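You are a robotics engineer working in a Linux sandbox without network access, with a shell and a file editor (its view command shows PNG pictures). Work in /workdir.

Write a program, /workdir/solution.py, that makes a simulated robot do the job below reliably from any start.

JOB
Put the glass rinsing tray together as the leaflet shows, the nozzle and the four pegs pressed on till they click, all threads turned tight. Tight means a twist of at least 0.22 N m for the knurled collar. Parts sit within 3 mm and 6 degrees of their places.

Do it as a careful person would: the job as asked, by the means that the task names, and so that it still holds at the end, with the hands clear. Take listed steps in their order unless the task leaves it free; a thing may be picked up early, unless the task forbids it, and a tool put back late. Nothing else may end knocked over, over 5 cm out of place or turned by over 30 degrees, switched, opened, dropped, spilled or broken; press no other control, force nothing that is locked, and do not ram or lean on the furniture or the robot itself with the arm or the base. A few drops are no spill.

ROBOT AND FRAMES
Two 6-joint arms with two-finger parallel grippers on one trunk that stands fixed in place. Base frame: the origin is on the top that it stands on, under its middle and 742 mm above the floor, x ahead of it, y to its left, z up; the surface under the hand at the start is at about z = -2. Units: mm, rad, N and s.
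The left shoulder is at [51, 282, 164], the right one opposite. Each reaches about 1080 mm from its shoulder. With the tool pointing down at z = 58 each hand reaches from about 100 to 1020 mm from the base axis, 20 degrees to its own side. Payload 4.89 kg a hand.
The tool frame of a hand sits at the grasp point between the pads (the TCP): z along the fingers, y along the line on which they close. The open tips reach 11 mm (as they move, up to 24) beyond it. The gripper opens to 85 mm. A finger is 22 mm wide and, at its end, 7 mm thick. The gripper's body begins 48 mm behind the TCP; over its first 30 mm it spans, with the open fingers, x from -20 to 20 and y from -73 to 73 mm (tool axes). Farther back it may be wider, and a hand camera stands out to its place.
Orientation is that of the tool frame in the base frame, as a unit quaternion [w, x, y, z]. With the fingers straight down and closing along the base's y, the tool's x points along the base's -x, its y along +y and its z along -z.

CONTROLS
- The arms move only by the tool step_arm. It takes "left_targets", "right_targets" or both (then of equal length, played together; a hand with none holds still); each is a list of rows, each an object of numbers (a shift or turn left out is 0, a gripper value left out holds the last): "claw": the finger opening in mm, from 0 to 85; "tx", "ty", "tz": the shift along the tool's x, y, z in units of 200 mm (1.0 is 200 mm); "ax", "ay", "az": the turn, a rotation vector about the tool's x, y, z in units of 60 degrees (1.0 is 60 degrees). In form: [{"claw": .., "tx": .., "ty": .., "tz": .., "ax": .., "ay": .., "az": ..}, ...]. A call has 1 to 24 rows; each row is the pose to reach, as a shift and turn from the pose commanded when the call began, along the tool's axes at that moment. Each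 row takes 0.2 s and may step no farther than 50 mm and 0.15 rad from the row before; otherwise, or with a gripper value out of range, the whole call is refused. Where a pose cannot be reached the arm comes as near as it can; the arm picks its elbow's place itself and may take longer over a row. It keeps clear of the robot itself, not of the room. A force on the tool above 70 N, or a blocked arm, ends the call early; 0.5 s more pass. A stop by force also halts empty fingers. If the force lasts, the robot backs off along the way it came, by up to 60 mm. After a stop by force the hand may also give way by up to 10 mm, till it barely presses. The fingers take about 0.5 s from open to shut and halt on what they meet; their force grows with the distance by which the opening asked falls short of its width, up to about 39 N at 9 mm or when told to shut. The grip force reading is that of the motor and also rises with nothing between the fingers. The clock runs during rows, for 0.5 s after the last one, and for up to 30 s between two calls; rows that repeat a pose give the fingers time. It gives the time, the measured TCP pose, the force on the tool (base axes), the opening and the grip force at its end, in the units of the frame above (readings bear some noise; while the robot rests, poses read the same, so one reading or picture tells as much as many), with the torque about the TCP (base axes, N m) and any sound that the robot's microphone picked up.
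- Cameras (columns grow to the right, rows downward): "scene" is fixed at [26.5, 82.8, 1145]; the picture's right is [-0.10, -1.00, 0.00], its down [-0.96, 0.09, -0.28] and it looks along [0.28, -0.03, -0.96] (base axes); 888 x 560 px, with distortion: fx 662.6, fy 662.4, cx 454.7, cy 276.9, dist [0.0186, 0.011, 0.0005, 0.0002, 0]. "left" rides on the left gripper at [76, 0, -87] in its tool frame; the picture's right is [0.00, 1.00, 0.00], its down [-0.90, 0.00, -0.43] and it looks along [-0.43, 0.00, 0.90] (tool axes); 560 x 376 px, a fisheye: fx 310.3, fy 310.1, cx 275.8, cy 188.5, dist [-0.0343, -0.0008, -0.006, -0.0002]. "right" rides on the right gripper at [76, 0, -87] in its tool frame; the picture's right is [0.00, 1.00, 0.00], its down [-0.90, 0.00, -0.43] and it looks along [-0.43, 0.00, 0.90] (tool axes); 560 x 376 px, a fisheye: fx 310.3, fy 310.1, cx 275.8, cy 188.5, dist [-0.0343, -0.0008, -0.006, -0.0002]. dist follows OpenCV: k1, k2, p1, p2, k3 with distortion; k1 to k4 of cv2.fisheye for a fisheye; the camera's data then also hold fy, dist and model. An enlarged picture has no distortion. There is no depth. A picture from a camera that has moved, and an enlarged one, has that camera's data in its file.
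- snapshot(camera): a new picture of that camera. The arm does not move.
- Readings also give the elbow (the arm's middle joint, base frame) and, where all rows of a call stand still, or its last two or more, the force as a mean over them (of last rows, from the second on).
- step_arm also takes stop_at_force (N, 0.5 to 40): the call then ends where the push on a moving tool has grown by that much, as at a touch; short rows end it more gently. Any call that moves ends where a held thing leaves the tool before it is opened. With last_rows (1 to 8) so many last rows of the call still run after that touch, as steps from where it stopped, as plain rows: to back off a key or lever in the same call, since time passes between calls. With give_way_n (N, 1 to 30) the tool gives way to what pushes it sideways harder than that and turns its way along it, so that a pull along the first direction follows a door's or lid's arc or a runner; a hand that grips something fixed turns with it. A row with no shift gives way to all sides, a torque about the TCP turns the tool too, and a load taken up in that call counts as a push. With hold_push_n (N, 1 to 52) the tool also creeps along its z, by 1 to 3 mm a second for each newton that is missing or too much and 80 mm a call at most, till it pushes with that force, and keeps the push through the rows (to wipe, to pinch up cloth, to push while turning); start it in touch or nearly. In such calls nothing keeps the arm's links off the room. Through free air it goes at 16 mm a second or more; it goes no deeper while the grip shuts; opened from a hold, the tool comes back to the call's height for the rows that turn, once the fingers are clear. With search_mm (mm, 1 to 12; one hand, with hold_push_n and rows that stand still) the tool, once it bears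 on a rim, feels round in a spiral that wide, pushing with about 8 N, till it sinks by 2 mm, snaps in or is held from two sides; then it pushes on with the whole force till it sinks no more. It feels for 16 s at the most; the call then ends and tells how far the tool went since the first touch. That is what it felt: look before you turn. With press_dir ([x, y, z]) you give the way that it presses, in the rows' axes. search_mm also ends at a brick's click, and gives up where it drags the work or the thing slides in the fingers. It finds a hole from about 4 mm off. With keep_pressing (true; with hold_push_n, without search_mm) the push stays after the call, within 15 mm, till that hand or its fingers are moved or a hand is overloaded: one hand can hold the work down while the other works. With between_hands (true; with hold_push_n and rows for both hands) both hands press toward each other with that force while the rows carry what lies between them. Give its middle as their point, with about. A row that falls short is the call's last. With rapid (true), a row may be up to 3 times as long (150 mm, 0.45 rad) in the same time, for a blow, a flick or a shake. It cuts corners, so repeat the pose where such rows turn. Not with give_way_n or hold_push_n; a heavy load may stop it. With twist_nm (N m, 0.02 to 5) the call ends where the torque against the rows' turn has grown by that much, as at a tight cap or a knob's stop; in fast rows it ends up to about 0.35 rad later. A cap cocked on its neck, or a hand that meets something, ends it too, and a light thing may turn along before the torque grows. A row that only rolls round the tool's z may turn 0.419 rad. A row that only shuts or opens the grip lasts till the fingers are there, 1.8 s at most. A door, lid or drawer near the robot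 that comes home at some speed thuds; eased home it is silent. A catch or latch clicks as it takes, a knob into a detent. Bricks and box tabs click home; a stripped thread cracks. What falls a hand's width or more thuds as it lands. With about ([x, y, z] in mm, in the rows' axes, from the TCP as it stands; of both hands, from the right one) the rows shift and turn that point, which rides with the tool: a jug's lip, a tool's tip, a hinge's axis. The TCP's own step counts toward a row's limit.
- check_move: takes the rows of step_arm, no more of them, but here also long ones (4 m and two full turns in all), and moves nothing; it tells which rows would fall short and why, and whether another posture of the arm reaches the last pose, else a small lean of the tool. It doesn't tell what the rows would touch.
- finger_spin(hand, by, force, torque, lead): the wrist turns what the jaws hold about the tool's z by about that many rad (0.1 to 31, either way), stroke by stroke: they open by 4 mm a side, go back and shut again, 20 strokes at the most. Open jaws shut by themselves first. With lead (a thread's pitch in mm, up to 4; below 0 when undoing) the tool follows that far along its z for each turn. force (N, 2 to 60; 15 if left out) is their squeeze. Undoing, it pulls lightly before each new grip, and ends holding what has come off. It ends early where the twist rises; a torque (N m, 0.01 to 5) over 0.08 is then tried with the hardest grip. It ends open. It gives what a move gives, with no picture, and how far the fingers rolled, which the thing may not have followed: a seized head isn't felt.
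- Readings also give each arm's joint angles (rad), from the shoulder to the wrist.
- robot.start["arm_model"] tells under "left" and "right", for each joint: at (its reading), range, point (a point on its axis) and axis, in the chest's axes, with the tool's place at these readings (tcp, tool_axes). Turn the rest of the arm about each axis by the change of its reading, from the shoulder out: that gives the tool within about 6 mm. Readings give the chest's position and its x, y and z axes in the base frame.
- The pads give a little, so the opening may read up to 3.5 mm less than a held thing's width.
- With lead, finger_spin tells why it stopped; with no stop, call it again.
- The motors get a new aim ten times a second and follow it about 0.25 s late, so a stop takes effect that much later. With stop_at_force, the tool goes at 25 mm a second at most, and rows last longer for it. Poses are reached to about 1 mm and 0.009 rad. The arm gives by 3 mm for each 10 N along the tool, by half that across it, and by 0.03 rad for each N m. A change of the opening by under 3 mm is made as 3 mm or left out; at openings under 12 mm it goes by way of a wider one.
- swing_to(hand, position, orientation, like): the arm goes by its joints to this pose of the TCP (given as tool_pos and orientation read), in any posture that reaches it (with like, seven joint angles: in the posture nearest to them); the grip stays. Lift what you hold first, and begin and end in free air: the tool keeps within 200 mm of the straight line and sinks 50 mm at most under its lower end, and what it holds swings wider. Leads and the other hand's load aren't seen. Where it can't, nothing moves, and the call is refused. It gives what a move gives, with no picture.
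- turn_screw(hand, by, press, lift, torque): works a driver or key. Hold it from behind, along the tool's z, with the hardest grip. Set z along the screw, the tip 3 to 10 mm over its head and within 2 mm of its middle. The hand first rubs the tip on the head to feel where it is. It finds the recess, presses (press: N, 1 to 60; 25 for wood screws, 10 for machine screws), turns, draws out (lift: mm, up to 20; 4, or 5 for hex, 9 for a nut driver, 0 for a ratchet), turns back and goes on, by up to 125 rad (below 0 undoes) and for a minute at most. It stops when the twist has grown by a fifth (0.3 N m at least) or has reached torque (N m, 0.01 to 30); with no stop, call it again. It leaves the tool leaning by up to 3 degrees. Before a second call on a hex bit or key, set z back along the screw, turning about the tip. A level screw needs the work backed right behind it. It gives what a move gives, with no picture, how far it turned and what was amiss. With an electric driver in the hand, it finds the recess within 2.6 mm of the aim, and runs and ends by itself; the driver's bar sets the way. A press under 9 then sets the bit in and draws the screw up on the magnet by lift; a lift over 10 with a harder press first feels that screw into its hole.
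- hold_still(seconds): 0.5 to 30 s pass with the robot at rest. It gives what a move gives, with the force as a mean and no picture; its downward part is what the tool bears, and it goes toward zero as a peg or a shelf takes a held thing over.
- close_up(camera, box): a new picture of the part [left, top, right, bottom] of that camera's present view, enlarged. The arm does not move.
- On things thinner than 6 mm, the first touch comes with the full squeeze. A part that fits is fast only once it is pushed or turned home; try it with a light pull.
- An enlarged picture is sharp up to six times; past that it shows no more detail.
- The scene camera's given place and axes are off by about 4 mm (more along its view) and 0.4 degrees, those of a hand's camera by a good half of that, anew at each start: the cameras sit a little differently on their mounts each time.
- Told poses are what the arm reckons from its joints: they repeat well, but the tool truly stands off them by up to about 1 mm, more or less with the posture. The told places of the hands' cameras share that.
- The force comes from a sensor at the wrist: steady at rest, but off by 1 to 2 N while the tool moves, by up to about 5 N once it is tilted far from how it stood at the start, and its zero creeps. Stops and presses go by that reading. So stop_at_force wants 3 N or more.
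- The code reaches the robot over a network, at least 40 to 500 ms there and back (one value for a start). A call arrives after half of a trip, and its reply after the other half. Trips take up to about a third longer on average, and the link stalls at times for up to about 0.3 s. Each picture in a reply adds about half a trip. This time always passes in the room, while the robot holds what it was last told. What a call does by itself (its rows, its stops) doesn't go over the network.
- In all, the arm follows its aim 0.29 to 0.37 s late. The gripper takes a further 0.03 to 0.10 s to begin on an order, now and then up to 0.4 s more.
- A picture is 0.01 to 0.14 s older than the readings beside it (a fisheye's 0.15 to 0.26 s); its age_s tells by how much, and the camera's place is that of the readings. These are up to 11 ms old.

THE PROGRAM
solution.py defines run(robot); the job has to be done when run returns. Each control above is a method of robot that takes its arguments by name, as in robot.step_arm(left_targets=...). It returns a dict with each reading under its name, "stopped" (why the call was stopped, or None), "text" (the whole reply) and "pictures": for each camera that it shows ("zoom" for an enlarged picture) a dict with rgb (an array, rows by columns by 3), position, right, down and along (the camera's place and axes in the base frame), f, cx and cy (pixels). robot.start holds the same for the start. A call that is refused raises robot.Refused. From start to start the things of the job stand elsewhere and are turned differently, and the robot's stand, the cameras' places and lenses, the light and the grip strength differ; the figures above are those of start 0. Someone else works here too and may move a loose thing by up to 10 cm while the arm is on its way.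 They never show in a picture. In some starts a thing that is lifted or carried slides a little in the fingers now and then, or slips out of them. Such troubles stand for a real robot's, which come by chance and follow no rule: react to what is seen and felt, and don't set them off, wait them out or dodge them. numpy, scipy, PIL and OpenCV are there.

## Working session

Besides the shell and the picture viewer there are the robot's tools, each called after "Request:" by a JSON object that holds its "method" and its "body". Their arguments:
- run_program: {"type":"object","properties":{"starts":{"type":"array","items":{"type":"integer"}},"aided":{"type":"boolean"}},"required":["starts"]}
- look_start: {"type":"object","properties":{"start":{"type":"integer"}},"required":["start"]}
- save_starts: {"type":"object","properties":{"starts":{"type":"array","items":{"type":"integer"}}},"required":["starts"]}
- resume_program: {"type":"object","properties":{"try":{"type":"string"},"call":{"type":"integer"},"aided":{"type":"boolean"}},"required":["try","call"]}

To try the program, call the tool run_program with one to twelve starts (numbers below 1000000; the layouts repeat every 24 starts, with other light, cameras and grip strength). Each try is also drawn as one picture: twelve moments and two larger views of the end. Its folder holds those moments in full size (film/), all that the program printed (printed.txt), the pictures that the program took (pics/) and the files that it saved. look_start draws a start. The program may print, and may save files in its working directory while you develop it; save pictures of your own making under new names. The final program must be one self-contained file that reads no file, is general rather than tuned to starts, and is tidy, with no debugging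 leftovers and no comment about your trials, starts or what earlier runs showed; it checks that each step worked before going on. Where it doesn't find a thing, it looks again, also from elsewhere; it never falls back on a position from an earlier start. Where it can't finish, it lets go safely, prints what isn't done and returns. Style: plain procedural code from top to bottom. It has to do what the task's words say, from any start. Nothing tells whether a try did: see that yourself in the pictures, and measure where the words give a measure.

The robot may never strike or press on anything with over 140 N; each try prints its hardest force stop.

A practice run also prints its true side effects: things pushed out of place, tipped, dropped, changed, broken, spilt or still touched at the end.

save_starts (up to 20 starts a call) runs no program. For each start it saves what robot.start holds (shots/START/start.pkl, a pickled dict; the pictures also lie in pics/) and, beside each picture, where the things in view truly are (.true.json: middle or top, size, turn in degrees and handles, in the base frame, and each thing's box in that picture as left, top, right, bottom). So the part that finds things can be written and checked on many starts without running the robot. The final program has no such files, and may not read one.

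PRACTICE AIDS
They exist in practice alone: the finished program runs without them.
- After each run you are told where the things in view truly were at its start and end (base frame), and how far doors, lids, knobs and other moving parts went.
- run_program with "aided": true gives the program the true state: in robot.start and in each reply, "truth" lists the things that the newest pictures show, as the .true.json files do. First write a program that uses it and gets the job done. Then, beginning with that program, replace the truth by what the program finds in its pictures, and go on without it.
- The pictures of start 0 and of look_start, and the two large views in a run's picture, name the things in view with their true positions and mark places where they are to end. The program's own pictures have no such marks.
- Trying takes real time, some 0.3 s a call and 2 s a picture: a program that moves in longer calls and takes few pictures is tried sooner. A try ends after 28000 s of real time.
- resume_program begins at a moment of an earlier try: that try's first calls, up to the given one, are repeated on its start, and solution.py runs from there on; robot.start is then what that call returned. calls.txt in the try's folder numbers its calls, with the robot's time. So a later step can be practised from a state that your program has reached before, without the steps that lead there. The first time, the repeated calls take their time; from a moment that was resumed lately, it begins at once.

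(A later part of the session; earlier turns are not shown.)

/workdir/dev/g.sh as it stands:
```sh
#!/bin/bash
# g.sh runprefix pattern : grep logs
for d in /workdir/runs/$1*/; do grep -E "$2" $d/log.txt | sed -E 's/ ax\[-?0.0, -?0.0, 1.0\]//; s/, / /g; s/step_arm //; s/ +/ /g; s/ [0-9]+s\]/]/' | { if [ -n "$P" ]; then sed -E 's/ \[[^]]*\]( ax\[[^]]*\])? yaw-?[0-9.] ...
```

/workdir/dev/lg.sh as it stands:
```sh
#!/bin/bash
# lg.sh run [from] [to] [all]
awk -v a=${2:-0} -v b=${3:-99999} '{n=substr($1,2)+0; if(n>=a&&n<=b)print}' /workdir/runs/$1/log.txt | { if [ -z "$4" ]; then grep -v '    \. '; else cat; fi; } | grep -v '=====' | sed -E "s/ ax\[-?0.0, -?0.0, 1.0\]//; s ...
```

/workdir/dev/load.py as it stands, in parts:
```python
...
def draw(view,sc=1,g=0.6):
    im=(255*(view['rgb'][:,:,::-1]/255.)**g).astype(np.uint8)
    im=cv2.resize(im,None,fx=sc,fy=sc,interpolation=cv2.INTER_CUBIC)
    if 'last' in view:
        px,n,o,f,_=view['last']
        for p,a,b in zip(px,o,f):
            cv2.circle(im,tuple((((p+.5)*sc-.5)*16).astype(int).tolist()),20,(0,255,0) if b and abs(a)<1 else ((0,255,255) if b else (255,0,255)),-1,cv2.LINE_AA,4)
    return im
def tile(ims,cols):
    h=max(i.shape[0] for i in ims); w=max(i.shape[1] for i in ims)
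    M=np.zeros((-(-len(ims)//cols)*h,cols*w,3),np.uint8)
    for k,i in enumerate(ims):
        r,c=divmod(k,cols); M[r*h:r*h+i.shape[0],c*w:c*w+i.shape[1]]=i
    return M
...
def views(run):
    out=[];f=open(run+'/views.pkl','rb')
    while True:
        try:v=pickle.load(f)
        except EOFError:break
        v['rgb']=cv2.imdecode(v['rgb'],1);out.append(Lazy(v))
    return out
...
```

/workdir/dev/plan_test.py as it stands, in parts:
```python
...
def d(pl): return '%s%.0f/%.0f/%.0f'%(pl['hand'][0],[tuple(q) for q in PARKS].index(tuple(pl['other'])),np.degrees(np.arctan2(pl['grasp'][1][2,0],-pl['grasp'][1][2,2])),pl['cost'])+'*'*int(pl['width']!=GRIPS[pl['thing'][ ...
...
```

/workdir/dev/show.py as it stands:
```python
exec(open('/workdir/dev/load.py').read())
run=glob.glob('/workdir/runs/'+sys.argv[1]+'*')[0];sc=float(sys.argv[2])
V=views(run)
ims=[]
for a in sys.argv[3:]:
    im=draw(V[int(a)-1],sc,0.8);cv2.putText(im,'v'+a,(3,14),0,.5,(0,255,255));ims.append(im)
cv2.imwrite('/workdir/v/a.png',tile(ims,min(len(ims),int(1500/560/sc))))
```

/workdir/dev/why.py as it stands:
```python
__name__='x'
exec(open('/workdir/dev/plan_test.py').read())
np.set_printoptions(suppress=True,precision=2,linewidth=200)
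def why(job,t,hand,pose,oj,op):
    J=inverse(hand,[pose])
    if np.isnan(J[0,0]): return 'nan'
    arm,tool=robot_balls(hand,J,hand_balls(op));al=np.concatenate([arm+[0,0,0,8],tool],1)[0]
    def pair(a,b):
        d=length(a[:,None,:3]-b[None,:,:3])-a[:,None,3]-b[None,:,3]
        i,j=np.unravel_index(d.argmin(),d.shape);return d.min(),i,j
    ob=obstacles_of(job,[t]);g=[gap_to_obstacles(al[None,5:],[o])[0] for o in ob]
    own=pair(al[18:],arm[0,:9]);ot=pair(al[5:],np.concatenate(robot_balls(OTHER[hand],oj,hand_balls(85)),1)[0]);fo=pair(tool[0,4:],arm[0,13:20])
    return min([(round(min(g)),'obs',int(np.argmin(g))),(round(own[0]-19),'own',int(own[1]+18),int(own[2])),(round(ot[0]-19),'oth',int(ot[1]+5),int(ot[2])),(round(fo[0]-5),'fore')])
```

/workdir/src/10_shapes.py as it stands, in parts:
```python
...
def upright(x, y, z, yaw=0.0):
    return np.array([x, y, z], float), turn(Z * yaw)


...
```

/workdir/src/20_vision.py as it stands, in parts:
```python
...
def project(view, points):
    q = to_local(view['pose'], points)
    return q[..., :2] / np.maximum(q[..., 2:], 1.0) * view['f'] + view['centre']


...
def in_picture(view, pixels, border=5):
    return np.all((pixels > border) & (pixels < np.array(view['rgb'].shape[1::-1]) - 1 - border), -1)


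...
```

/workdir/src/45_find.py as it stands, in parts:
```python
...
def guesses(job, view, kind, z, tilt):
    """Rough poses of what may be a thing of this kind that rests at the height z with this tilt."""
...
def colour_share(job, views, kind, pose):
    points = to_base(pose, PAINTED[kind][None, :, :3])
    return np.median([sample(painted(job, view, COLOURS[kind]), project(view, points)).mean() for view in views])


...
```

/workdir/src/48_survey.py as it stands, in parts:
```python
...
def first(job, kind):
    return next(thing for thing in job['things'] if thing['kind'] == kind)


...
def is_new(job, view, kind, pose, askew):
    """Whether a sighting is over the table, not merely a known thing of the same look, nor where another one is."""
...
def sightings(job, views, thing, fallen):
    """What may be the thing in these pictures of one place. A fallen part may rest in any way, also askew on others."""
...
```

```bash
cd /workdir && sed -i 's/cut -c1-/sed -E "s\/np.float64\/\/g; s\/np.(True|False)_\/\\1\/g; s\/False\/F\/g; s\/True\/T\/g; s\/[()]\/\/g" | cut -c1-/' dev/lg.sh dev/g.sh; P=1 W=140 dev/g.sh 021_ 'examined|found' | awk '{n=substr($2,2)+0; if(n>120)print}' | sed -E 's/ yaw -?[0-9.]+$//; s/examined [a-z]+ \[[^]]*\]/ex/' | awk '/ ex /{if(p)print p; p=$0; next}{sub(/^[0-9]+ \[[^]]*\]/,""); print p $0; p=""}' | cut -c1-150 | head -70
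```

```text
48 [149 v43] ex [90 F 0.58 90 T 0.54 0 F 0.02] found stem 0.58 F ERR [-0.0 -0.6 -0.5] tilt 90
48 [198 v52] ex [90 F 0.72 0 F -0.04] found stem 0.72 F ERR [-0.2 0.1 -0.5] tilt 90
48 [267 v66] ex [0 F 0.92 120 T 0.4 120 F 0.36 90 T 0.33 150 T 0.24] found strainer 0.92 F ERR [-0.2 -0.2 0.0] tilt 0
48 [346 v85] ex [0 T 0.58 30 T 0.29 90 T 0.23 150 T 0.23 60 T 0.22] found seal 0.58 T ERR [-0.1 0.0 -0.6] tilt 11
48 [418 v94] ex [0 T 0.15 30 T 0.15]
48 [510 v120] ex [90 T 0.63 60 T 0.25 90 F 0.08 180 F -0.05 120 T -0.09] found collar 0.63 T ERR [-77.3 543.6 50.8] tilt 0
51 [150 v43] ex [90 F 0.73 90 T 0.65 0 F 0.14] found stem 0.73 F ERR [0.5 0.6 0.2] tilt 90
51 [218 v57] ex [0 F 0.75 90 T 0.36 120 F 0.34 90 F 0.32 120 T 0.28] found strainer 0.75 F ERR [0.4 0.1 0.7] tilt 0
51 [428 v102] ex [90 T 0.74 90 F 0.43 60 T 0.16 120 T 0.07 30 T 0.07] found collar 0.74 T ERR [161.9 288.4 14.7] tilt 0
51 [460 v109] ex [90 T 0.81 120 T 0.57 90 F 0.44 60 T 0.16 0 T 0.11] found collar 0.81 T ERR [169.3 343.2 9.4] tilt 0
51 [487 v115] ex [90 T 0.83 90 F 0.53 0 T 0.19 30 T 0.15 60 T 0.07] found collar 0.83 T ERR [172.3 355.8 17.2] tilt 0
51 [523 v122] ex [0 T 0.76 30 T 0.54 90 T 0.5 120 T 0.37 90 F 0.3] found collar 0.76 T ERR [91.1 411.5 -6.4] tilt 0
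51 [539 v126] ex [90 T 0.71 90 F 0.59 120 T 0.57 0 T 0.51 30 T 0.4] found collar 0.71 T ERR [148.2 342.1 45.2] tilt 0
51 [566 v132] ex [90 T 0.51 90 F 0.51 120 T 0.41 60 T 0.21 0 T 0.14] found collar 0.51 T ERR [170.0 285.1 12.2] tilt 0
51 [595 v138] ex [0 T 0.83 30 T 0.48] found collar 0.83 T ERR [91.6 411.9 -7.4] tilt 0
53 [152 v43] ex [90 F 0.71 0 F -0.03] found stem 0.71 F ERR [0.7 -0.5 -0.2] tilt 90
53 [254 v66] ex [0 F 0.76 90 F 0.2] found seal 0.76 F ERR [-0.0 0.0 -0.0] tilt 0
53 [342 v80] ex [0 F 0.91 90 F 0.22 180 F -0.05] found collar 0.91 F ERR [-0.2 -0.6 0.3] tilt 0
53 [470 v93] ex [0 F 0.94 0 T 0.02] found star 0.94 F ERR [0.2 0.4 -0.2] tilt 0
53 [538 v107] ex [90 F 0.49 0 F 0.35 180 F 0.27]
53 [553 v111] ex [90 F 0.51 0 F 0.3 180 F 0.21] found nozzle 0.51 F ERR [0.4 -0.3 -0.2] tilt 89
53 [596 v118] ex [0 F 0.84 90 F 0.35 180 F 0.33] found nozzle 0.84 F ERR [0.2 -1.0 0.3] tilt 0
53 [670 v131] ex [0 F 0.93] found grid 0.93 F ERR [-0.9 0.1 -0.2] tilt 0
53 [735 v145] ex [0 F 0.95] found grid 0.95 F ERR [0.1 -0.4 -0.2] tilt 0
53 [801 v159] ex [90 F 0.74 0 F 0.18] found peg 0.74 F ERR [-0.2 0.1 0.4] tilt 94
53 [879 v173] ex [90 F 0.75 0 F 0.18] found peg 0.75 F ERR [0.3 -0.7 0.4] tilt 94
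53 [957 v187] ex [90 F 0.72 0 F 0.21] found peg 0.72 F ERR [-0.3 0.0 0.4] tilt 94
53 [1044 v201] ex [90 F 0.65 0 F 0.07] found peg 0.65 F ERR [-0.0 0.1 0.4] tilt 94
53 [1081 v208] ex [90 F 0.61 0 F 0.18] found peg 0.61 F ERR [0.2 0.7 0.4] tilt 94
54 [163 v45] ex [0 F 0.7 90 F 0.08] found stem 0.7 F ERR [0.9 0.3 0.2] tilt 0
 TROUBLE seal the seal was not found
 TROUBLE seal the seal was not found
 TROUBLE seal the seal was not found
 TROUBLE seal the seal was not found
61 [232 v67] ex [0 F 0.28 30 T 0.15 0 T 0.15 90 T 0.09 120 T 0.09]
61 [244 v70] ex [90 T 0.65 90 F 0.58 0 F 0.13 30 T 0.05] found stem 0.65 T ERR [-0.2 0.3 -1.7] tilt 90
61 [429 v119] ex [0 F 0.66 90 F 0.2] found seal 0.66 F ERR [-0.6 0.7 0.1] tilt 0
61 [607 v139] ex [0 F 0.93] found star 0.93 F ERR [0.4 0.1 -0.0] tilt 0
61 [673 v153] ex [0 F 0.89 90 F 0.35 180 F 0.33] found nozzle 0.89 F ERR [-0.4 0.3 0.5] tilt 0
61 [826 v190] ex [0 F 0.25] TROUBLE grid the grid was not found
61 [919 v218] ex [0 F 0.31] TROUBLE grid the grid was not found
61 [945 v224] ex [0 F 0.32 0 T 0.09 30 T -0.01]
61 [1027 v249] ex [0 F 0.32] TROUBLE grid the grid was not found
61 [1121 v277] ex [0 F 0.32] TROUBLE grid the grid was not found
71 [151 v43] ex [0 F 0.3 30 T 0.23 90 T 0.09 0 T 0.09]
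71 [166 v46] ex [90 T 0.61 0 F 0.13 0 T 0.1 30 T 0.02] found stem 0.61 T ERR [-0.7 0.5 -0.5] tilt 79
71 [238 v60] ex [0 F 0.82 120 F 0.33 90 F 0.21] found strainer 0.82 F ERR [-0.8 0.1 1.0] tilt 0
71 [311 v76] ex [0 F 0.55 90 F 0.17] found seal 0.55 F ERR [-0.4 0.1 0.6] tilt 0
71 [405 v92] ex [0 T 0.85 30 T 0.3] found collar 0.85 T ERR [-0.8 0.8 -0.3] tilt 0
71 [514 v102] ex [0 T 0.75 30 T 0.22] found star 0.75 T ERR [-0.2 0.5 0.4] tilt 1
71 [556 v111] ex [0 F 0.83 180 F 0.34 90 F 0.3] found nozzle 0.83 F ERR [-0.5 0.2 1.0] tilt 0
71 [665 v131] ex [0 F 1.0] found grid 1.0 F ERR [-0.3 -0.3 1.5] tilt 0
71 [734 v145] ex [90 T 0.79 90 F 0.73 60 T 0.35 30 T 0.22 0 F 0.2] found peg 0.79 T ERR [-0.3 -0.0 0.7] tilt 94
71 [772 v152] ex [90 T 0.67 90 F 0.56 60 T 0.29 30 T 0.13 0 F 0.12] found peg 0.67 T ERR [-1.8 0.4 0.3] tilt 94
71 [792 v156] ex [90 T 0.64 90 F 0.6 60 T 0.29 120 T 0.17 0 F 0.15] found peg 0.64 T ERR [-1.6 0.4 0.6] tilt 94
71 [809 v160] ex [90 T 0.7 90 F 0.63 0 F 0.27 0 T 0.23 120 T 0.17] found peg 0.7 T ERR [-1.2 0.7 0.5] tilt 94
71 [826 v164] ex [90 T 0.68 90 F 0.68 60 T 0.34 0 T 0.29 120 T 0.26] found peg 0.68 F ERR [-1.9 0.5 2.0] tilt 94
71 [904 v178] ex [90 F 0.42 0 F 0.16]
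71 [920 v182] ex [90 F 0.43 0 F 0.13]
71 [1003 v207] ex [90 F 0.64 0 F 0.15] found peg 0.64 F ERR [-0.5 0.4 2.0] tilt 94
71 [1141 v242] ex [90 F 0.51 0 F 0.16] found peg 0.51 F ERR [-0.1 -0.6 2.0] tilt 94
71 [1181 v249] ex [90 F 0.56 0 F 0.24] found peg 0.56 F ERR [-0.0 1.8 2.0] tilt 94
71 [1268 v263] ex [90 F 0.62 0 F 0.25] found peg 0.62 F ERR [-0.2 -0.1 2.0] tilt 94
```

```bash
cd /workdir && W=170 dev/g.sh 021_start48 'collar' | tail -22 | head -13;  W=170 dev/g.sh 021_start51 'collar' | tail -32 | head -24; W=170 dev/g.sh 021_start54 'seal' | head -12 | tail -7; W=170 dev/g.sh 021_start61 'grid' | tail -24 | head -8
```

```text
48 [510 v120] examined collar [133.18 125.94 13.54] [90 T 0.63 60 T 0.25 90 F 0.08 180 F -0.05 120 T -0.09]
48 [510 v120] found collar [121.42 115.42 55.75] ax[0.985 0.173 0.005] yaw26.7 0.63 T ERR [-77.3 543.6 50.8] tilt 0 yaw 179.0
48 [510 v120] plan collar 3.84 left [-0.6 -0.25 0.9 0.65 1.57 0.0] [-6.97 0.01 31.13] ax[0.669 -0.001 -0.743] yaw179.9 42 60.0
48 [510 v120] plan collar 3.44 left [-0.6 -0.25 0.9 0.65 1.57 0.0] [-6.97 0.01 31.13] ax[0.669 -0.001 -0.743] yaw179.9 42 60.0
48 [517 v122] confirm collar [115.97 114.26 53.15] ax[0.981 0.15 0.12] yaw11.9 0.55 moved [-5.45 -1.17 -2.59] ERR [-82.8 542.1 49.7] tilt 0 yaw 179.0
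48 [521 v123] confirm collar [123.04 119.03 53.17] ax[0.982 0.187 0.039] yaw-1.0 0.31 moved [7.07 4.78 0.02] ERR [-75.7 547.4 48.7] tilt 0 yaw 179.0
48 [521 v123] TROUBLE collar the collar is no longer where it was
48 [522 v123] plan collar 5.0 right [0.0 -0.25 0.9 0.65 1.57 0.0] [-5.01 0.03 32.05] ax[0.559 -0.004 -0.829] yaw179.6 42 60.0
48 [522 v123] plan collar 4.32 left [-0.6 -0.25 0.9 0.65 1.57 0.0] [-5.01 0.03 32.05] ax[0.559 -0.004 -0.829] yaw179.6 42 60.0
48 [529 v125] confirm collar [121.02 114.29 54.39] ax[0.984 0.173 0.042] yaw-4.2 0.99 moved [5.05 0.03 1.24] ERR [-77.7 542.4 49.9] tilt 0 yaw 179.0
48 [533 v126] confirm collar [127.71 113.88 56.36] ax[0.945 0.166 -0.283] yaw-168.3 0.15 moved [6.69 -0.41 1.97] ERR [-71.5 542.0 47.8] tilt 0 yaw 179.0
48 [533 v126] TROUBLE collar the collar is no longer where it was
48 [534 v126] plan collar 4.73 left [-0.6 -0.25 0.9 0.65 1.57 0.0] [-6.97 -0.07 31.13] ax[0.669 0.007 -0.743] yaw-179.4 42 60.0
51 [460 v109] plan collar inf
51 [460 v109] plan collar 16.44 left [-0.6 -0.25 0.9 0.65 1.57 0.0] [-14.07 0.28 12.5] ax[1.0 -0.02 -0.0] yaw-91.2 25.0 43.0
51 [469 v111] confirm collar [391.11 -82.36 11.74] ax[-0.985 0.123 0.121] yaw-161.9 0.34 moved [-2.63 -1.1 -0.07] ERR [166.8 342.2 10.3] tilt 0 yaw 50.0
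51 [487 v115] examined collar [382.71 -76.23 17.74] [90 T 0.83 90 F 0.53 0 T 0.19 30 T 0.15 60 T 0.07]
51 [487 v115] found collar [396.66 -68.64 21.48] ax[-0.988 0.116 -0.105] yaw31.6 0.83 T ERR [172.3 355.8 17.2] tilt 0 yaw 50.0
51 [487 v115] plan collar inf
51 [487 v115] plan collar inf
51 [487 v115] plan collar 17.24 left [-0.6 -0.25 0.9 0.65 1.57 0.0] [-14.02 -1.16 12.5] ax[0.997 0.082 -0.0] yaw-85.3 25.0 43.0
51 [495 v117] confirm collar [397.36 -65.97 21.09] ax[-0.986 0.093 -0.136] yaw18.5 0.55 moved [0.7 2.67 -0.39] ERR [173.0 358.2 16.4] tilt 0 yaw 50.0
51 [499 v118] confirm collar [396.97 -65.45 19.7] ax[-0.991 0.114 -0.065] yaw37.7 1.0 moved [-0.39 0.52 -1.39] ERR [172.6 359.0 15.9] tilt 0 yaw 50.0
51 [503 v118] TROUBLE collar the collar has slipped
51 [523 v122] examined collar [308.23 -11.98 9.0] [0 T 0.76 30 T 0.54 90 T 0.5 120 T 0.37 90 F 0.3]
51 [523 v122] found collar [302.77 -11.76 -15.91] ax[0.023 0.022 1.0] yaw0.5 0.76 T ERR [91.1 411.5 -6.4] tilt 0 yaw 50.0
51 [523 v122] plan collar inf
51 [523 v122] plan collar inf
51 [523 v122] TROUBLE collar no hand can bring the collar
51 [539 v126] examined collar [370.6 -74.5 10.74] [90 T 0.71 90 F 0.59 120 T 0.57 0 T 0.51 30 T 0.4]
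51 [539 v126] found collar [347.79 -79.71 48.64] ax[0.994 -0.098 -0.039] yaw-179.3 0.71 T ERR [148.2 342.1 45.2] tilt 0 yaw 50.0
51 [539 v126] plan collar 7.11 left [0.0 -0.25 0.9 0.65 1.57 0.0] [-9.64 -0.04 29.88] ax[0.766 0.003 -0.643] yaw-179.8 42 60.0
51 [539 v126] plan collar 6.96 left [-1.4 -0.25 0.9 0.65 1.57 0.0] [-11.05 -0.05 29.01] ax[0.829 0.004 -0.559] yaw0.2 42 60.0
51 [548 v128] confirm collar [344.84 -80.34 45.23] ax[0.981 -0.083 0.173] yaw6.8 0.48 moved [-2.94 -0.63 -3.41] ERR [145.1 341.6 44.4] tilt 0 yaw 50.0
51 [566 v132] examined collar [384.18 -83.59 12.18] [90 T 0.51 90 F 0.51 120 T 0.41 60 T 0.21 0 T 0.14]
51 [566 v132] found collar [394.43 -139.17 15.08] ax[-0.995 0.097 0.008] yaw102.8 0.51 T ERR [170.0 285.1 12.2] tilt 0 yaw 50.0
51 [566 v132] plan collar inf
54 [239 v62] confirm seal [167.35 -321.23 -6.27] yaw134.2 0.73 moved [-0.42 0.14 0.0] ERR [0.3 0.8 -0.1] tilt 0 yaw -32.0
54 [244 v62] TEST DROP seal [167.93 -321.8 43.04] ax[-0.003 0.001 1.0] yaw134.2
54 [251 v65] TROUBLE seal the seal has slipped
54 [340 v91] TROUBLE seal the seal was not found
54 [426 v116] TROUBLE seal the seal was not found
54 [512 v141] TROUBLE seal the seal was not found
54 [599 v166] TROUBLE seal the seal was not found
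61 [70 v22] found grid [326.17 435.55 -1.52] yaw82.4 1.0 F ERR [0.2 0.5 1.5] tilt 0 yaw 82.0
61 [70 v22] found grid [416.51 159.26 -1.63] yaw-12.6 1.0 F ERR [-0.5 0.3 1.4] tilt 0 yaw -13.0
61 [116 v36] found grid [326.24 435.49 -3.04] yaw82.4 1.0 F ERR [0.2 0.5 -0.0] tilt 0 yaw 82.0
61 [116 v36] found grid [416.57 159.08 -3.04] yaw-12.7 1.0 F ERR [-0.4 0.1 -0.0] tilt 0 yaw -13.0
61 [714 v159] plan grid 4.06 left [-0.6 -0.25 0.9 0.65 1.57 0.0] [0.0 0.0 55.45] ax[0.0 0.0 -1.0] yaw90.0 6 24.0
61 [714 v159] plan grid 3.96 left [-0.6 -0.25 0.9 0.65 1.57 0.0] [0.0 0.0 55.45] ax[0.0 0.0 -1.0] yaw90.0 6 24.0
61 [721 v161] confirm grid [416.6 159.27 -3.04] yaw-12.7 1.0 moved [0.03 0.19 0.0] ERR [-0.4 0.3 -0.0] tilt 0 yaw -13.0
61 [725 v162] confirm grid [416.65 159.09 -3.04] yaw-12.7 0.99 moved [0.05 -0.17 0.0] ERR [-0.3 0.1 -0.0] tilt 0 yaw -13.0
```

```bash
cd /workdir && cat > /tmp/t.py <<'E'
exec(open('/workdir/dev/why.py').read())
ims=[]
for run,ns in (('54',(63,66,67)),('48',(89,90)),('51',(97,98)),('61',(163,164,188,189,190))):
    V=views('/workdir/runs/021_start'+run)
    for n in ns:
        im=draw(V[n-1],.6,0.8);cv2.putText(im,run+' v%d'%n,(3,14),0,.5,(0,255,255));ims.append(im)
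cv2.imwrite('v/a.png',tile(ims,4))
E
python3 /tmp/t.py; W=150 dev/lg.sh 021_start54 240 262 a | cut -c1-130
```

```text
[240 v62] . right 1 [180.2 -299.3 60.0] F [-0.2 -0.1 -0.1] w 44.3 0.0
[241 v62] . right 9 g8 [170.1 -318.3 22.1] F [0.2 0.6 0.4] w 44.3 0.0
[242 v62] . right 3 [170.2 -318.2 22.2] F [0.2 0.1 1.0] w 24.1 5.2
[243 v62] . right 5 [169.8 -318.2 71.5] F [-0.2 -0.4 -0.5] w 32.4 0.2
[244 v62] . right 3 [169.8 -318.2 71.5] F [-0.1 -0.4 -0.6] w 22.3 0.1
[244 v62] TEST DROP seal [167.93 -321.8 43.04] ax[-0.003 0.001 1.0] yaw134.2
[247 v63] . right 20 [155.3 95.3 133.2] F [0.6 -0.3 -0.1] w 22.3 0.1
[249 v64] confirm pan [247.2 81.67 -6.13] yaw173.2 0.75 moved [-0.17 -0.76 0.44] ERR [0.2 -0.3 0.4] tilt 0 yaw 174.0
[251 v65] TROUBLE seal the seal has slipped
[254 v66] . right 13 g20 [155.2 95.1 193.1] F [0.4 -0.6 -0.4] w 22.3 0.0
[255 v66] . right 20 [365.0 -419.1 620.9] F [0.8 0.1 0.0] w 22.3 0.1
[256 v66] . right 2 [328.0 -440.4 646.1] F [0.7 -0.4 -0.4] w 22.3 0.0
[257 v66] . left 3 [329.5 441.1 644.7] F [-0.9 -1.4 0.3] w 85.0 0.1
[258 v66] . left 14 [137.5 127.3 323.9] F [-0.2 -0.6 1.2] w 85.0 0.1
[261 v67] . left 3 [137.6 127.3 323.9] F [-0.1 -0.5 1.1] w 85.0 0.1
[262 v67] . left 3 [127.5 118.7 324.0] F [-0.2 -0.7 1.0] w 85.0 0.1
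```

View /workdir/v/a.png

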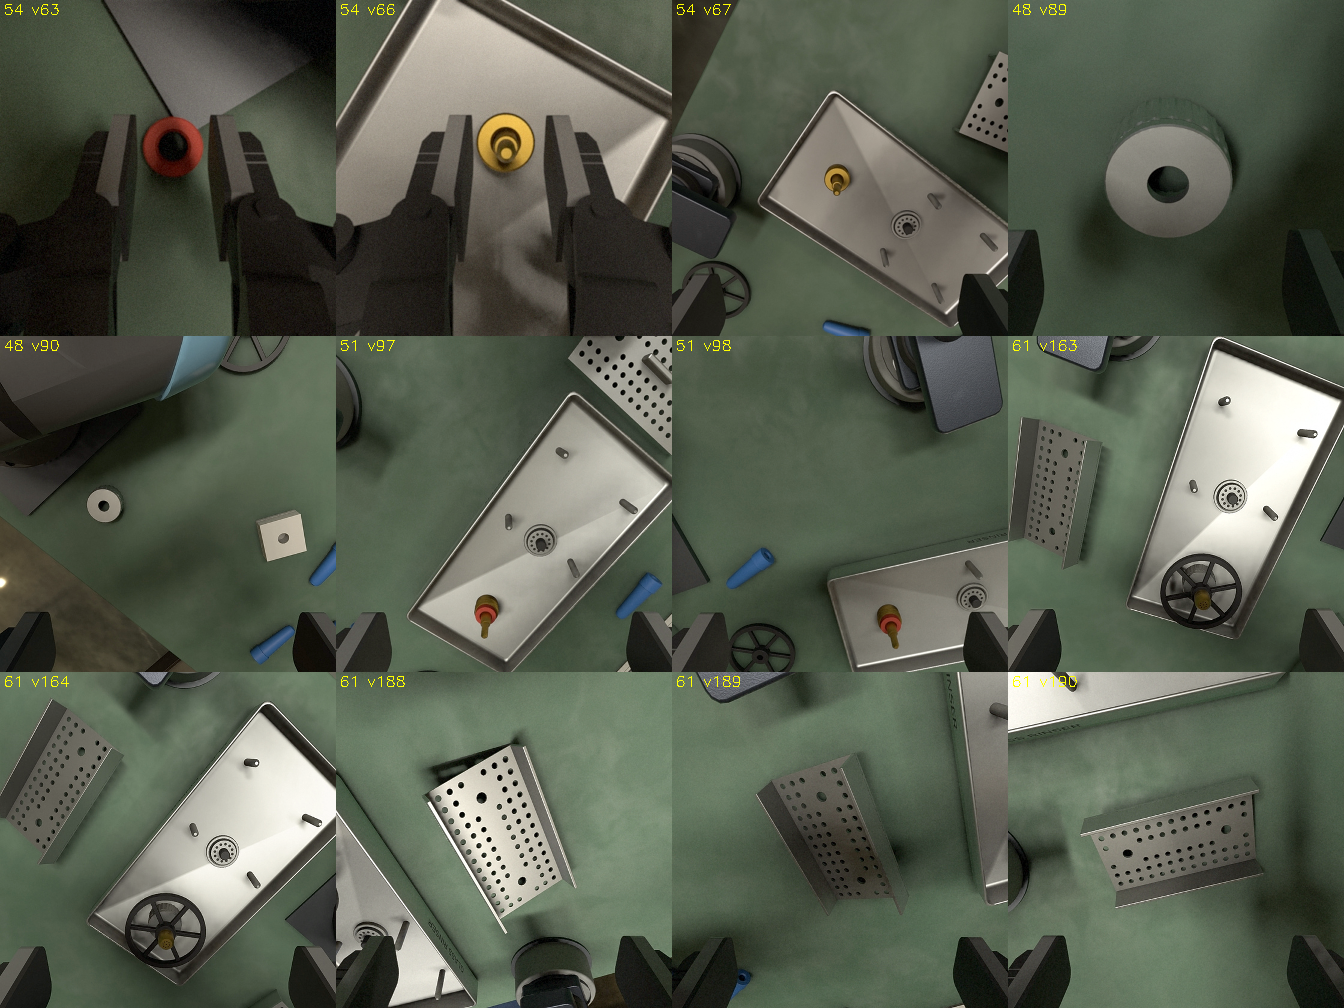

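```bash
cd /workdir && W=160 dev/lg.sh 021_start48 385 425 | cut -c1-150; W=160 dev/lg.sh 021_start51 340 430 | cut -c1-150;  ls runs/021_start48/*.pkl runs/021_start54/*.pkl | xargs -n1 basename | tr '\n' ' '; cat > /tmp/t.py <<'E'
exec(open('/workdir/dev/why.py').read())
def dbg(run,jn,kind,ns):
    V=views('/workdir/runs/'+run);job=pickle.load(open('/workdir/runs/%s/job_%d.pkl'%(run,jn),'rb'))
    t=first(job,kind);t.update(pose=None,hand=None)
    c=np.array([x for v in V[ns[0]:] for x in v['truth'] if NAMES.get(x['name'])==kind][-1]['centre'])
    for n in ns:
        v=V[n-1]
        if in_picture(v,project(v,c)):
            p=upright(*c[:2],job['table'])
            print(n,project(v,c).round(),'colour %.2f'%colour_share(job,[v],kind,p),is_new(job,v,kind,p,False),[np.round(g[0]) for g in guesses(job,v,kind,job['table'],0)],[(round(s['merit'],2),np.round(s['pose'][0])) for s in sorted(sightings(job,[v],t,True),key=lambda s:-s['merit'])[:2]])
dbg('021_start54',251,'seal',range(67,92))
dbg('021_start48',int(sorted(glob.glob('/workdir/runs/021_start48/job_[34]*'))[-1][-7:-4]),'collar',range(90,118))
E
python3 /tmp/t.py
```

```text
[388 v89] TEST DROP collar [269.42 -370.62 42.34] yaw0.0
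[388 v89] TROUBLE collar the collar has slipped
[418 v94] examined collar [195.09 -206.41 12.22] [0 T 0.15 30 T 0.15]
[428 v102] examined collar [371.6 -161.36 12.18] [90 T 0.74 90 F 0.43 60 T 0.16 120 T 0.07 30 T 0.07]
[428 v102] found collar [386.22 -136.12 18.81] ax[-0.988 0.121 -0.093] yaw5.4 0.74 T ERR [161.9 288.4 14.7] tilt 0 yaw 50.0
[428 v102] plan collar inf
[428 v102] plan collar inf
[428 v102] plan collar 15.0 right [-0.6 -0.25 0.9 0.65 1.57 0.0] [-14.07 -0.29 12.5] ax[1.0 0.02 -0.0] yaw91.2 25.0 43.0
job_115.pkl job_133.pkl job_231.pkl job_249.pkl job_298.pkl job_326.pkl job_370.pkl job_388.pkl job_521.pkl job_533.pkl job_546.pkl job_559.pkl views.pkl job_116.pkl job_140.pkl job_195.pkl job_227.pkl job_251.pkl job_340.pkl job_426.pkl job_512.pkl job_599.pkl views.pkl 84 [308. 142.] colour 0.00 True [] []
85 [296.  26.] colour 1.00 True [array([ 167., -322.,   -6.])] [(np.float64(0.91), array([ 168., -322.,   -6.])), (np.float64(0.4), array([ 172., -336.,    7.]))]
91 [160. 385.] colour 1.00 True [array([ 167., -323.,   -6.])] [(np.float64(0.9), array([ 167., -323.,   -6.])), (np.float64(0.46), array([ 162., -321.,    7.]))]
90 [175. 280.] colour 1.00 True [array([ 211., -425.,   -7.]), array([ 382., -283.,   -7.]), array([ 188., -205.,   -7.]), array([ 222., -418.,   -7.])] [(np.float64(1.0), array([ 211., -425.,   -7.])), (np.float64(1.0), array([ 211., -425.,   -7.]))]
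91 [239. 184.] colour 1.00 True [array([ 211., -425.,   -7.]), array([ 275., -537.,   -7.]), array([ 382., -284.,   -7.]), array([ 223., -426.,   -7.])] [(np.float64(1.0), array([ 211., -425.,   -7.])), (np.float64(0.5), array([ 220., -417.,   14.]))]
95 [246. 385.] colour 1.00 True [array([ 210., -426.,   -7.]), array([ 382., -284.,   -7.]), array([ 322., -577.,   -7.]), array([ 220., -415.,   -7.])] [(np.float64(0.99), array([ 210., -425.,   -7.])), (np.float64(0.55), array([ 213., -413.,   14.]))]
108 [ 61. 117.] colour 1.00 True [array([ 210., -425.,   -7.]), array([ 341., -602.,   -7.]), array([ 340., -725.,   -7.]), array([ 245., -554.,   -7.])] [(np.float64(0.93), array([ 211., -426.,   -7.]))]
109 [434.  46.] colour 1.00 True [array([  50., -585.,   -7.]), array([ 146., -632.,   -7.]), array([ 146., -757.,   -7.])] []
110 [238. 292.] colour 1.00 True [array([ 212., -425.,   -7.]), array([ 237., -558.,   -7.]), array([ 218., -413.,   -7.]), array([ 205., -437.,   -7.])] [(np.float64(0.97), array([ 211., -425.,   -7.])), (np.float64(0.38), array([ 220., -414.,   -7.]))]
111 [ 97. 391.] colour 1.00 True [array([ 211., -426.,   -7.]), array([ 382., -284.,   -7.]), array([ 225., -425.,   -7.]), array([ 197., -207.,   -7.])] [(np.float64(1.0), array([ 211., -425.,   -7.])), (np.float64(0.52), array([ 176., -261.,   14.]))]
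```

```bash
cd /workdir && for d in runs/021_*; do grep -B2 'lowered seal' $d/log.txt | grep -oE ' w [0-9. ]+$' | tr '\n' ' '; done; echo; W=175 dev/lg.sh 021_start71 712 1003 | grep -vE 'confirm pan|examined' | cut -c1-175 | awk '!s[$0]++' | head -50; python3 dev/show.py 021_start71 0.6 143 144 145 168 176 177 178
```

```text
 w 22.5 0.2  w 25.1 11.0  w 25.2 14.9  w 25.2 23.0  w 25.2 11.6 
[716 v141] TEST DROP peg [368.24 -121.11 69.15] ax[-0.346 0.546 0.763] yaw50.2
[716 v141] TROUBLE peg the arm stopped on its way: None
[734 v145] found peg [397.4 -127.69 6.69] ax[-0.216 0.976 -0.027] yaw-65.8 0.79 T ERR [-0.3 -0.0 0.7] tilt 94 yaw -170.0
[734 v145] plan peg 22.69 left [-0.6 -0.25 0.9 0.65 1.57 0.0] [-18.86 -0.11 51.8] ax[0.998 0.006 0.07] yaw-179.7 17 24.0
[734 v145] plan peg 7.68 left [-0.6 -0.25 0.9 0.65 1.57 0.0] [-15.57 -0.09 8.82] ax[0.998 0.006 0.07] yaw-179.7 24 42.0
[742 v147] confirm peg [397.8 -127.22 7.28] ax[-0.24 0.971 -0.008] yaw6.7 0.84 moved [0.41 0.47 0.59] ERR [-0.7 0.2 2.0] tilt 94 yaw -170.0
[746 v148] confirm peg [397.99 -127.12 8.56] ax[-0.225 0.974 -0.024] yaw-5.0 0.86 moved [0.19 0.11 1.28] ERR [-0.0 0.5 2.7] tilt 94 yaw -170.0
[754 v148] ! stopped in row 6 left hand: touch
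[772 v152] found peg [350.14 -39.3 6.62] ax[0.987 0.159 -0.038] yaw112.4 0.67 T ERR [-1.8 0.4 0.3] tilt 94 yaw 112.0
[772 v152] plan peg inf
[772 v152] TROUBLE peg no hand can bring the peg
[792 v156] found peg [350.41 -39.49 7.04] ax[0.985 0.166 -0.04] yaw-104.3 0.64 T ERR [-1.6 0.4 0.6] tilt 94 yaw 112.0
[792 v156] plan peg inf
[792 v156] TROUBLE peg no hand can bring the peg
[809 v160] found peg [350.86 -39.03 7.81] ax[0.985 0.161 -0.065] yaw113.3 0.7 T ERR [-1.2 0.7 0.5] tilt 94 yaw 112.0
[809 v160] plan peg inf
[809 v160] TROUBLE peg no hand can bring the peg
[826 v164] found peg [350.21 -39.29 9.7] ax[0.984 0.163 -0.075] yaw-170.6 0.68 F ERR [-1.9 0.5 2.0] tilt 94 yaw 112.0
[826 v164] plan peg inf
[826 v164] plan peg 8.8 right [-0.6 -0.25 0.9 0.65 1.57 0.0] [-17.05 0.0 22.32] ax[0.914 -0.0 -0.407] yaw-0.0 24 42.0
[833 v166] confirm peg [562.16 -351.06 9.7] ax[0.569 -0.819 -0.075] yaw124.8 0.83 moved [2.37 0.39 0.0] ERR [-1.6 1.9 2.0] tilt 94 yaw 35.0
[838 v167] confirm peg [564.28 -354.05 9.7] ax[0.572 -0.817 -0.075] yaw125.0 0.72 moved [2.12 -2.99 0.0] ERR [0.6 -1.0 2.0] tilt 94 yaw 35.0
[849 v169] held peg [219.85 13.29 76.78] ax[-0.003 0.004 1.0] yaw-179.1 0.59 ERR [1.7 -0.6 1.3] tilt 1 yaw -89.0
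[849 v169] slid peg [217.19 13.44 76.03] ax[0.025 0.005 1.0] yaw-179.1 0.72 [-2.66 0.19 -0.75] [-0.03 1.59 0.0] ERR [0.1 -0.4 0.5] tilt 1 yaw -89.0
[851 v169] ! stopped in row 12 right hand: touch
[851 v169] lowered peg [-107.86 -48.02 48.18]
[852 v169] ! stopped in row 5 right hand: it sank and bears again or is held from two sides | the right tool went since the first touch: [0.6 -0.3 -4.3]
[852 v169] felt peg [-107.84 -48.37 44.73]
[861 v171] leaning peg [219.35 14.51 41.65] ax[0.01 -0.003 1.0] yaw-179.1 0.92 ERR [-1.3 0.4 1.1] tilt 1 yaw -89.0
[863 v171] ! stopped in row 9 right hand: touch
[869 v171] ! None | heard: snap
[871 v171] pressed peg 27.5 [-0.24 0.14 -1.91] 1 [0.63 -0.48 -0.0]
[872 v171] BUILT peg [219.44 14.76 35.67] yaw-89.1 ERR [-1.6 0.8 0.2] tilt 1 yaw -89.0
[872 v171] plan peg inf
[872 v171] plan peg 11.83 right [-0.6 -0.25 0.9 0.65 1.57 0.0] [-14.76 0.0 0.64] ax[0.695 -0.0 0.719] yaw180.0 24 42.0
[880 v173] confirm peg [119.84 -580.88 9.7] ax[0.382 0.921 -0.075] yaw-112.6 0.8 moved [1.02 -0.53 0.0] ERR [1.4 0.8 2.0] tilt 94 yaw 157.0
[884 v174] confirm peg [118.81 -581.73 9.7] ax[0.385 0.92 -0.075] yaw-112.7 0.75 moved [-1.03 -0.85 0.0] ERR [0.5 -0.1 2.0] tilt 94 yaw 157.0
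[888 v174] TROUBLE peg the peg has slipped
[1003 v207] found peg [460.92 21.31 9.7] ax[-0.858 0.509 -0.075] yaw-30.7 0.64 F ERR [-0.5 0.4 2.0] tilt 94 yaw -124.0
[1003 v207] plan peg 3.97 right [-0.6 -0.25 0.9 0.65 1.57 0.0] [-14.65 0.0 27.93] ax[0.669 -0.0 -0.743] yaw180.0 24 42.0
[1003 v207] plan peg inf
```

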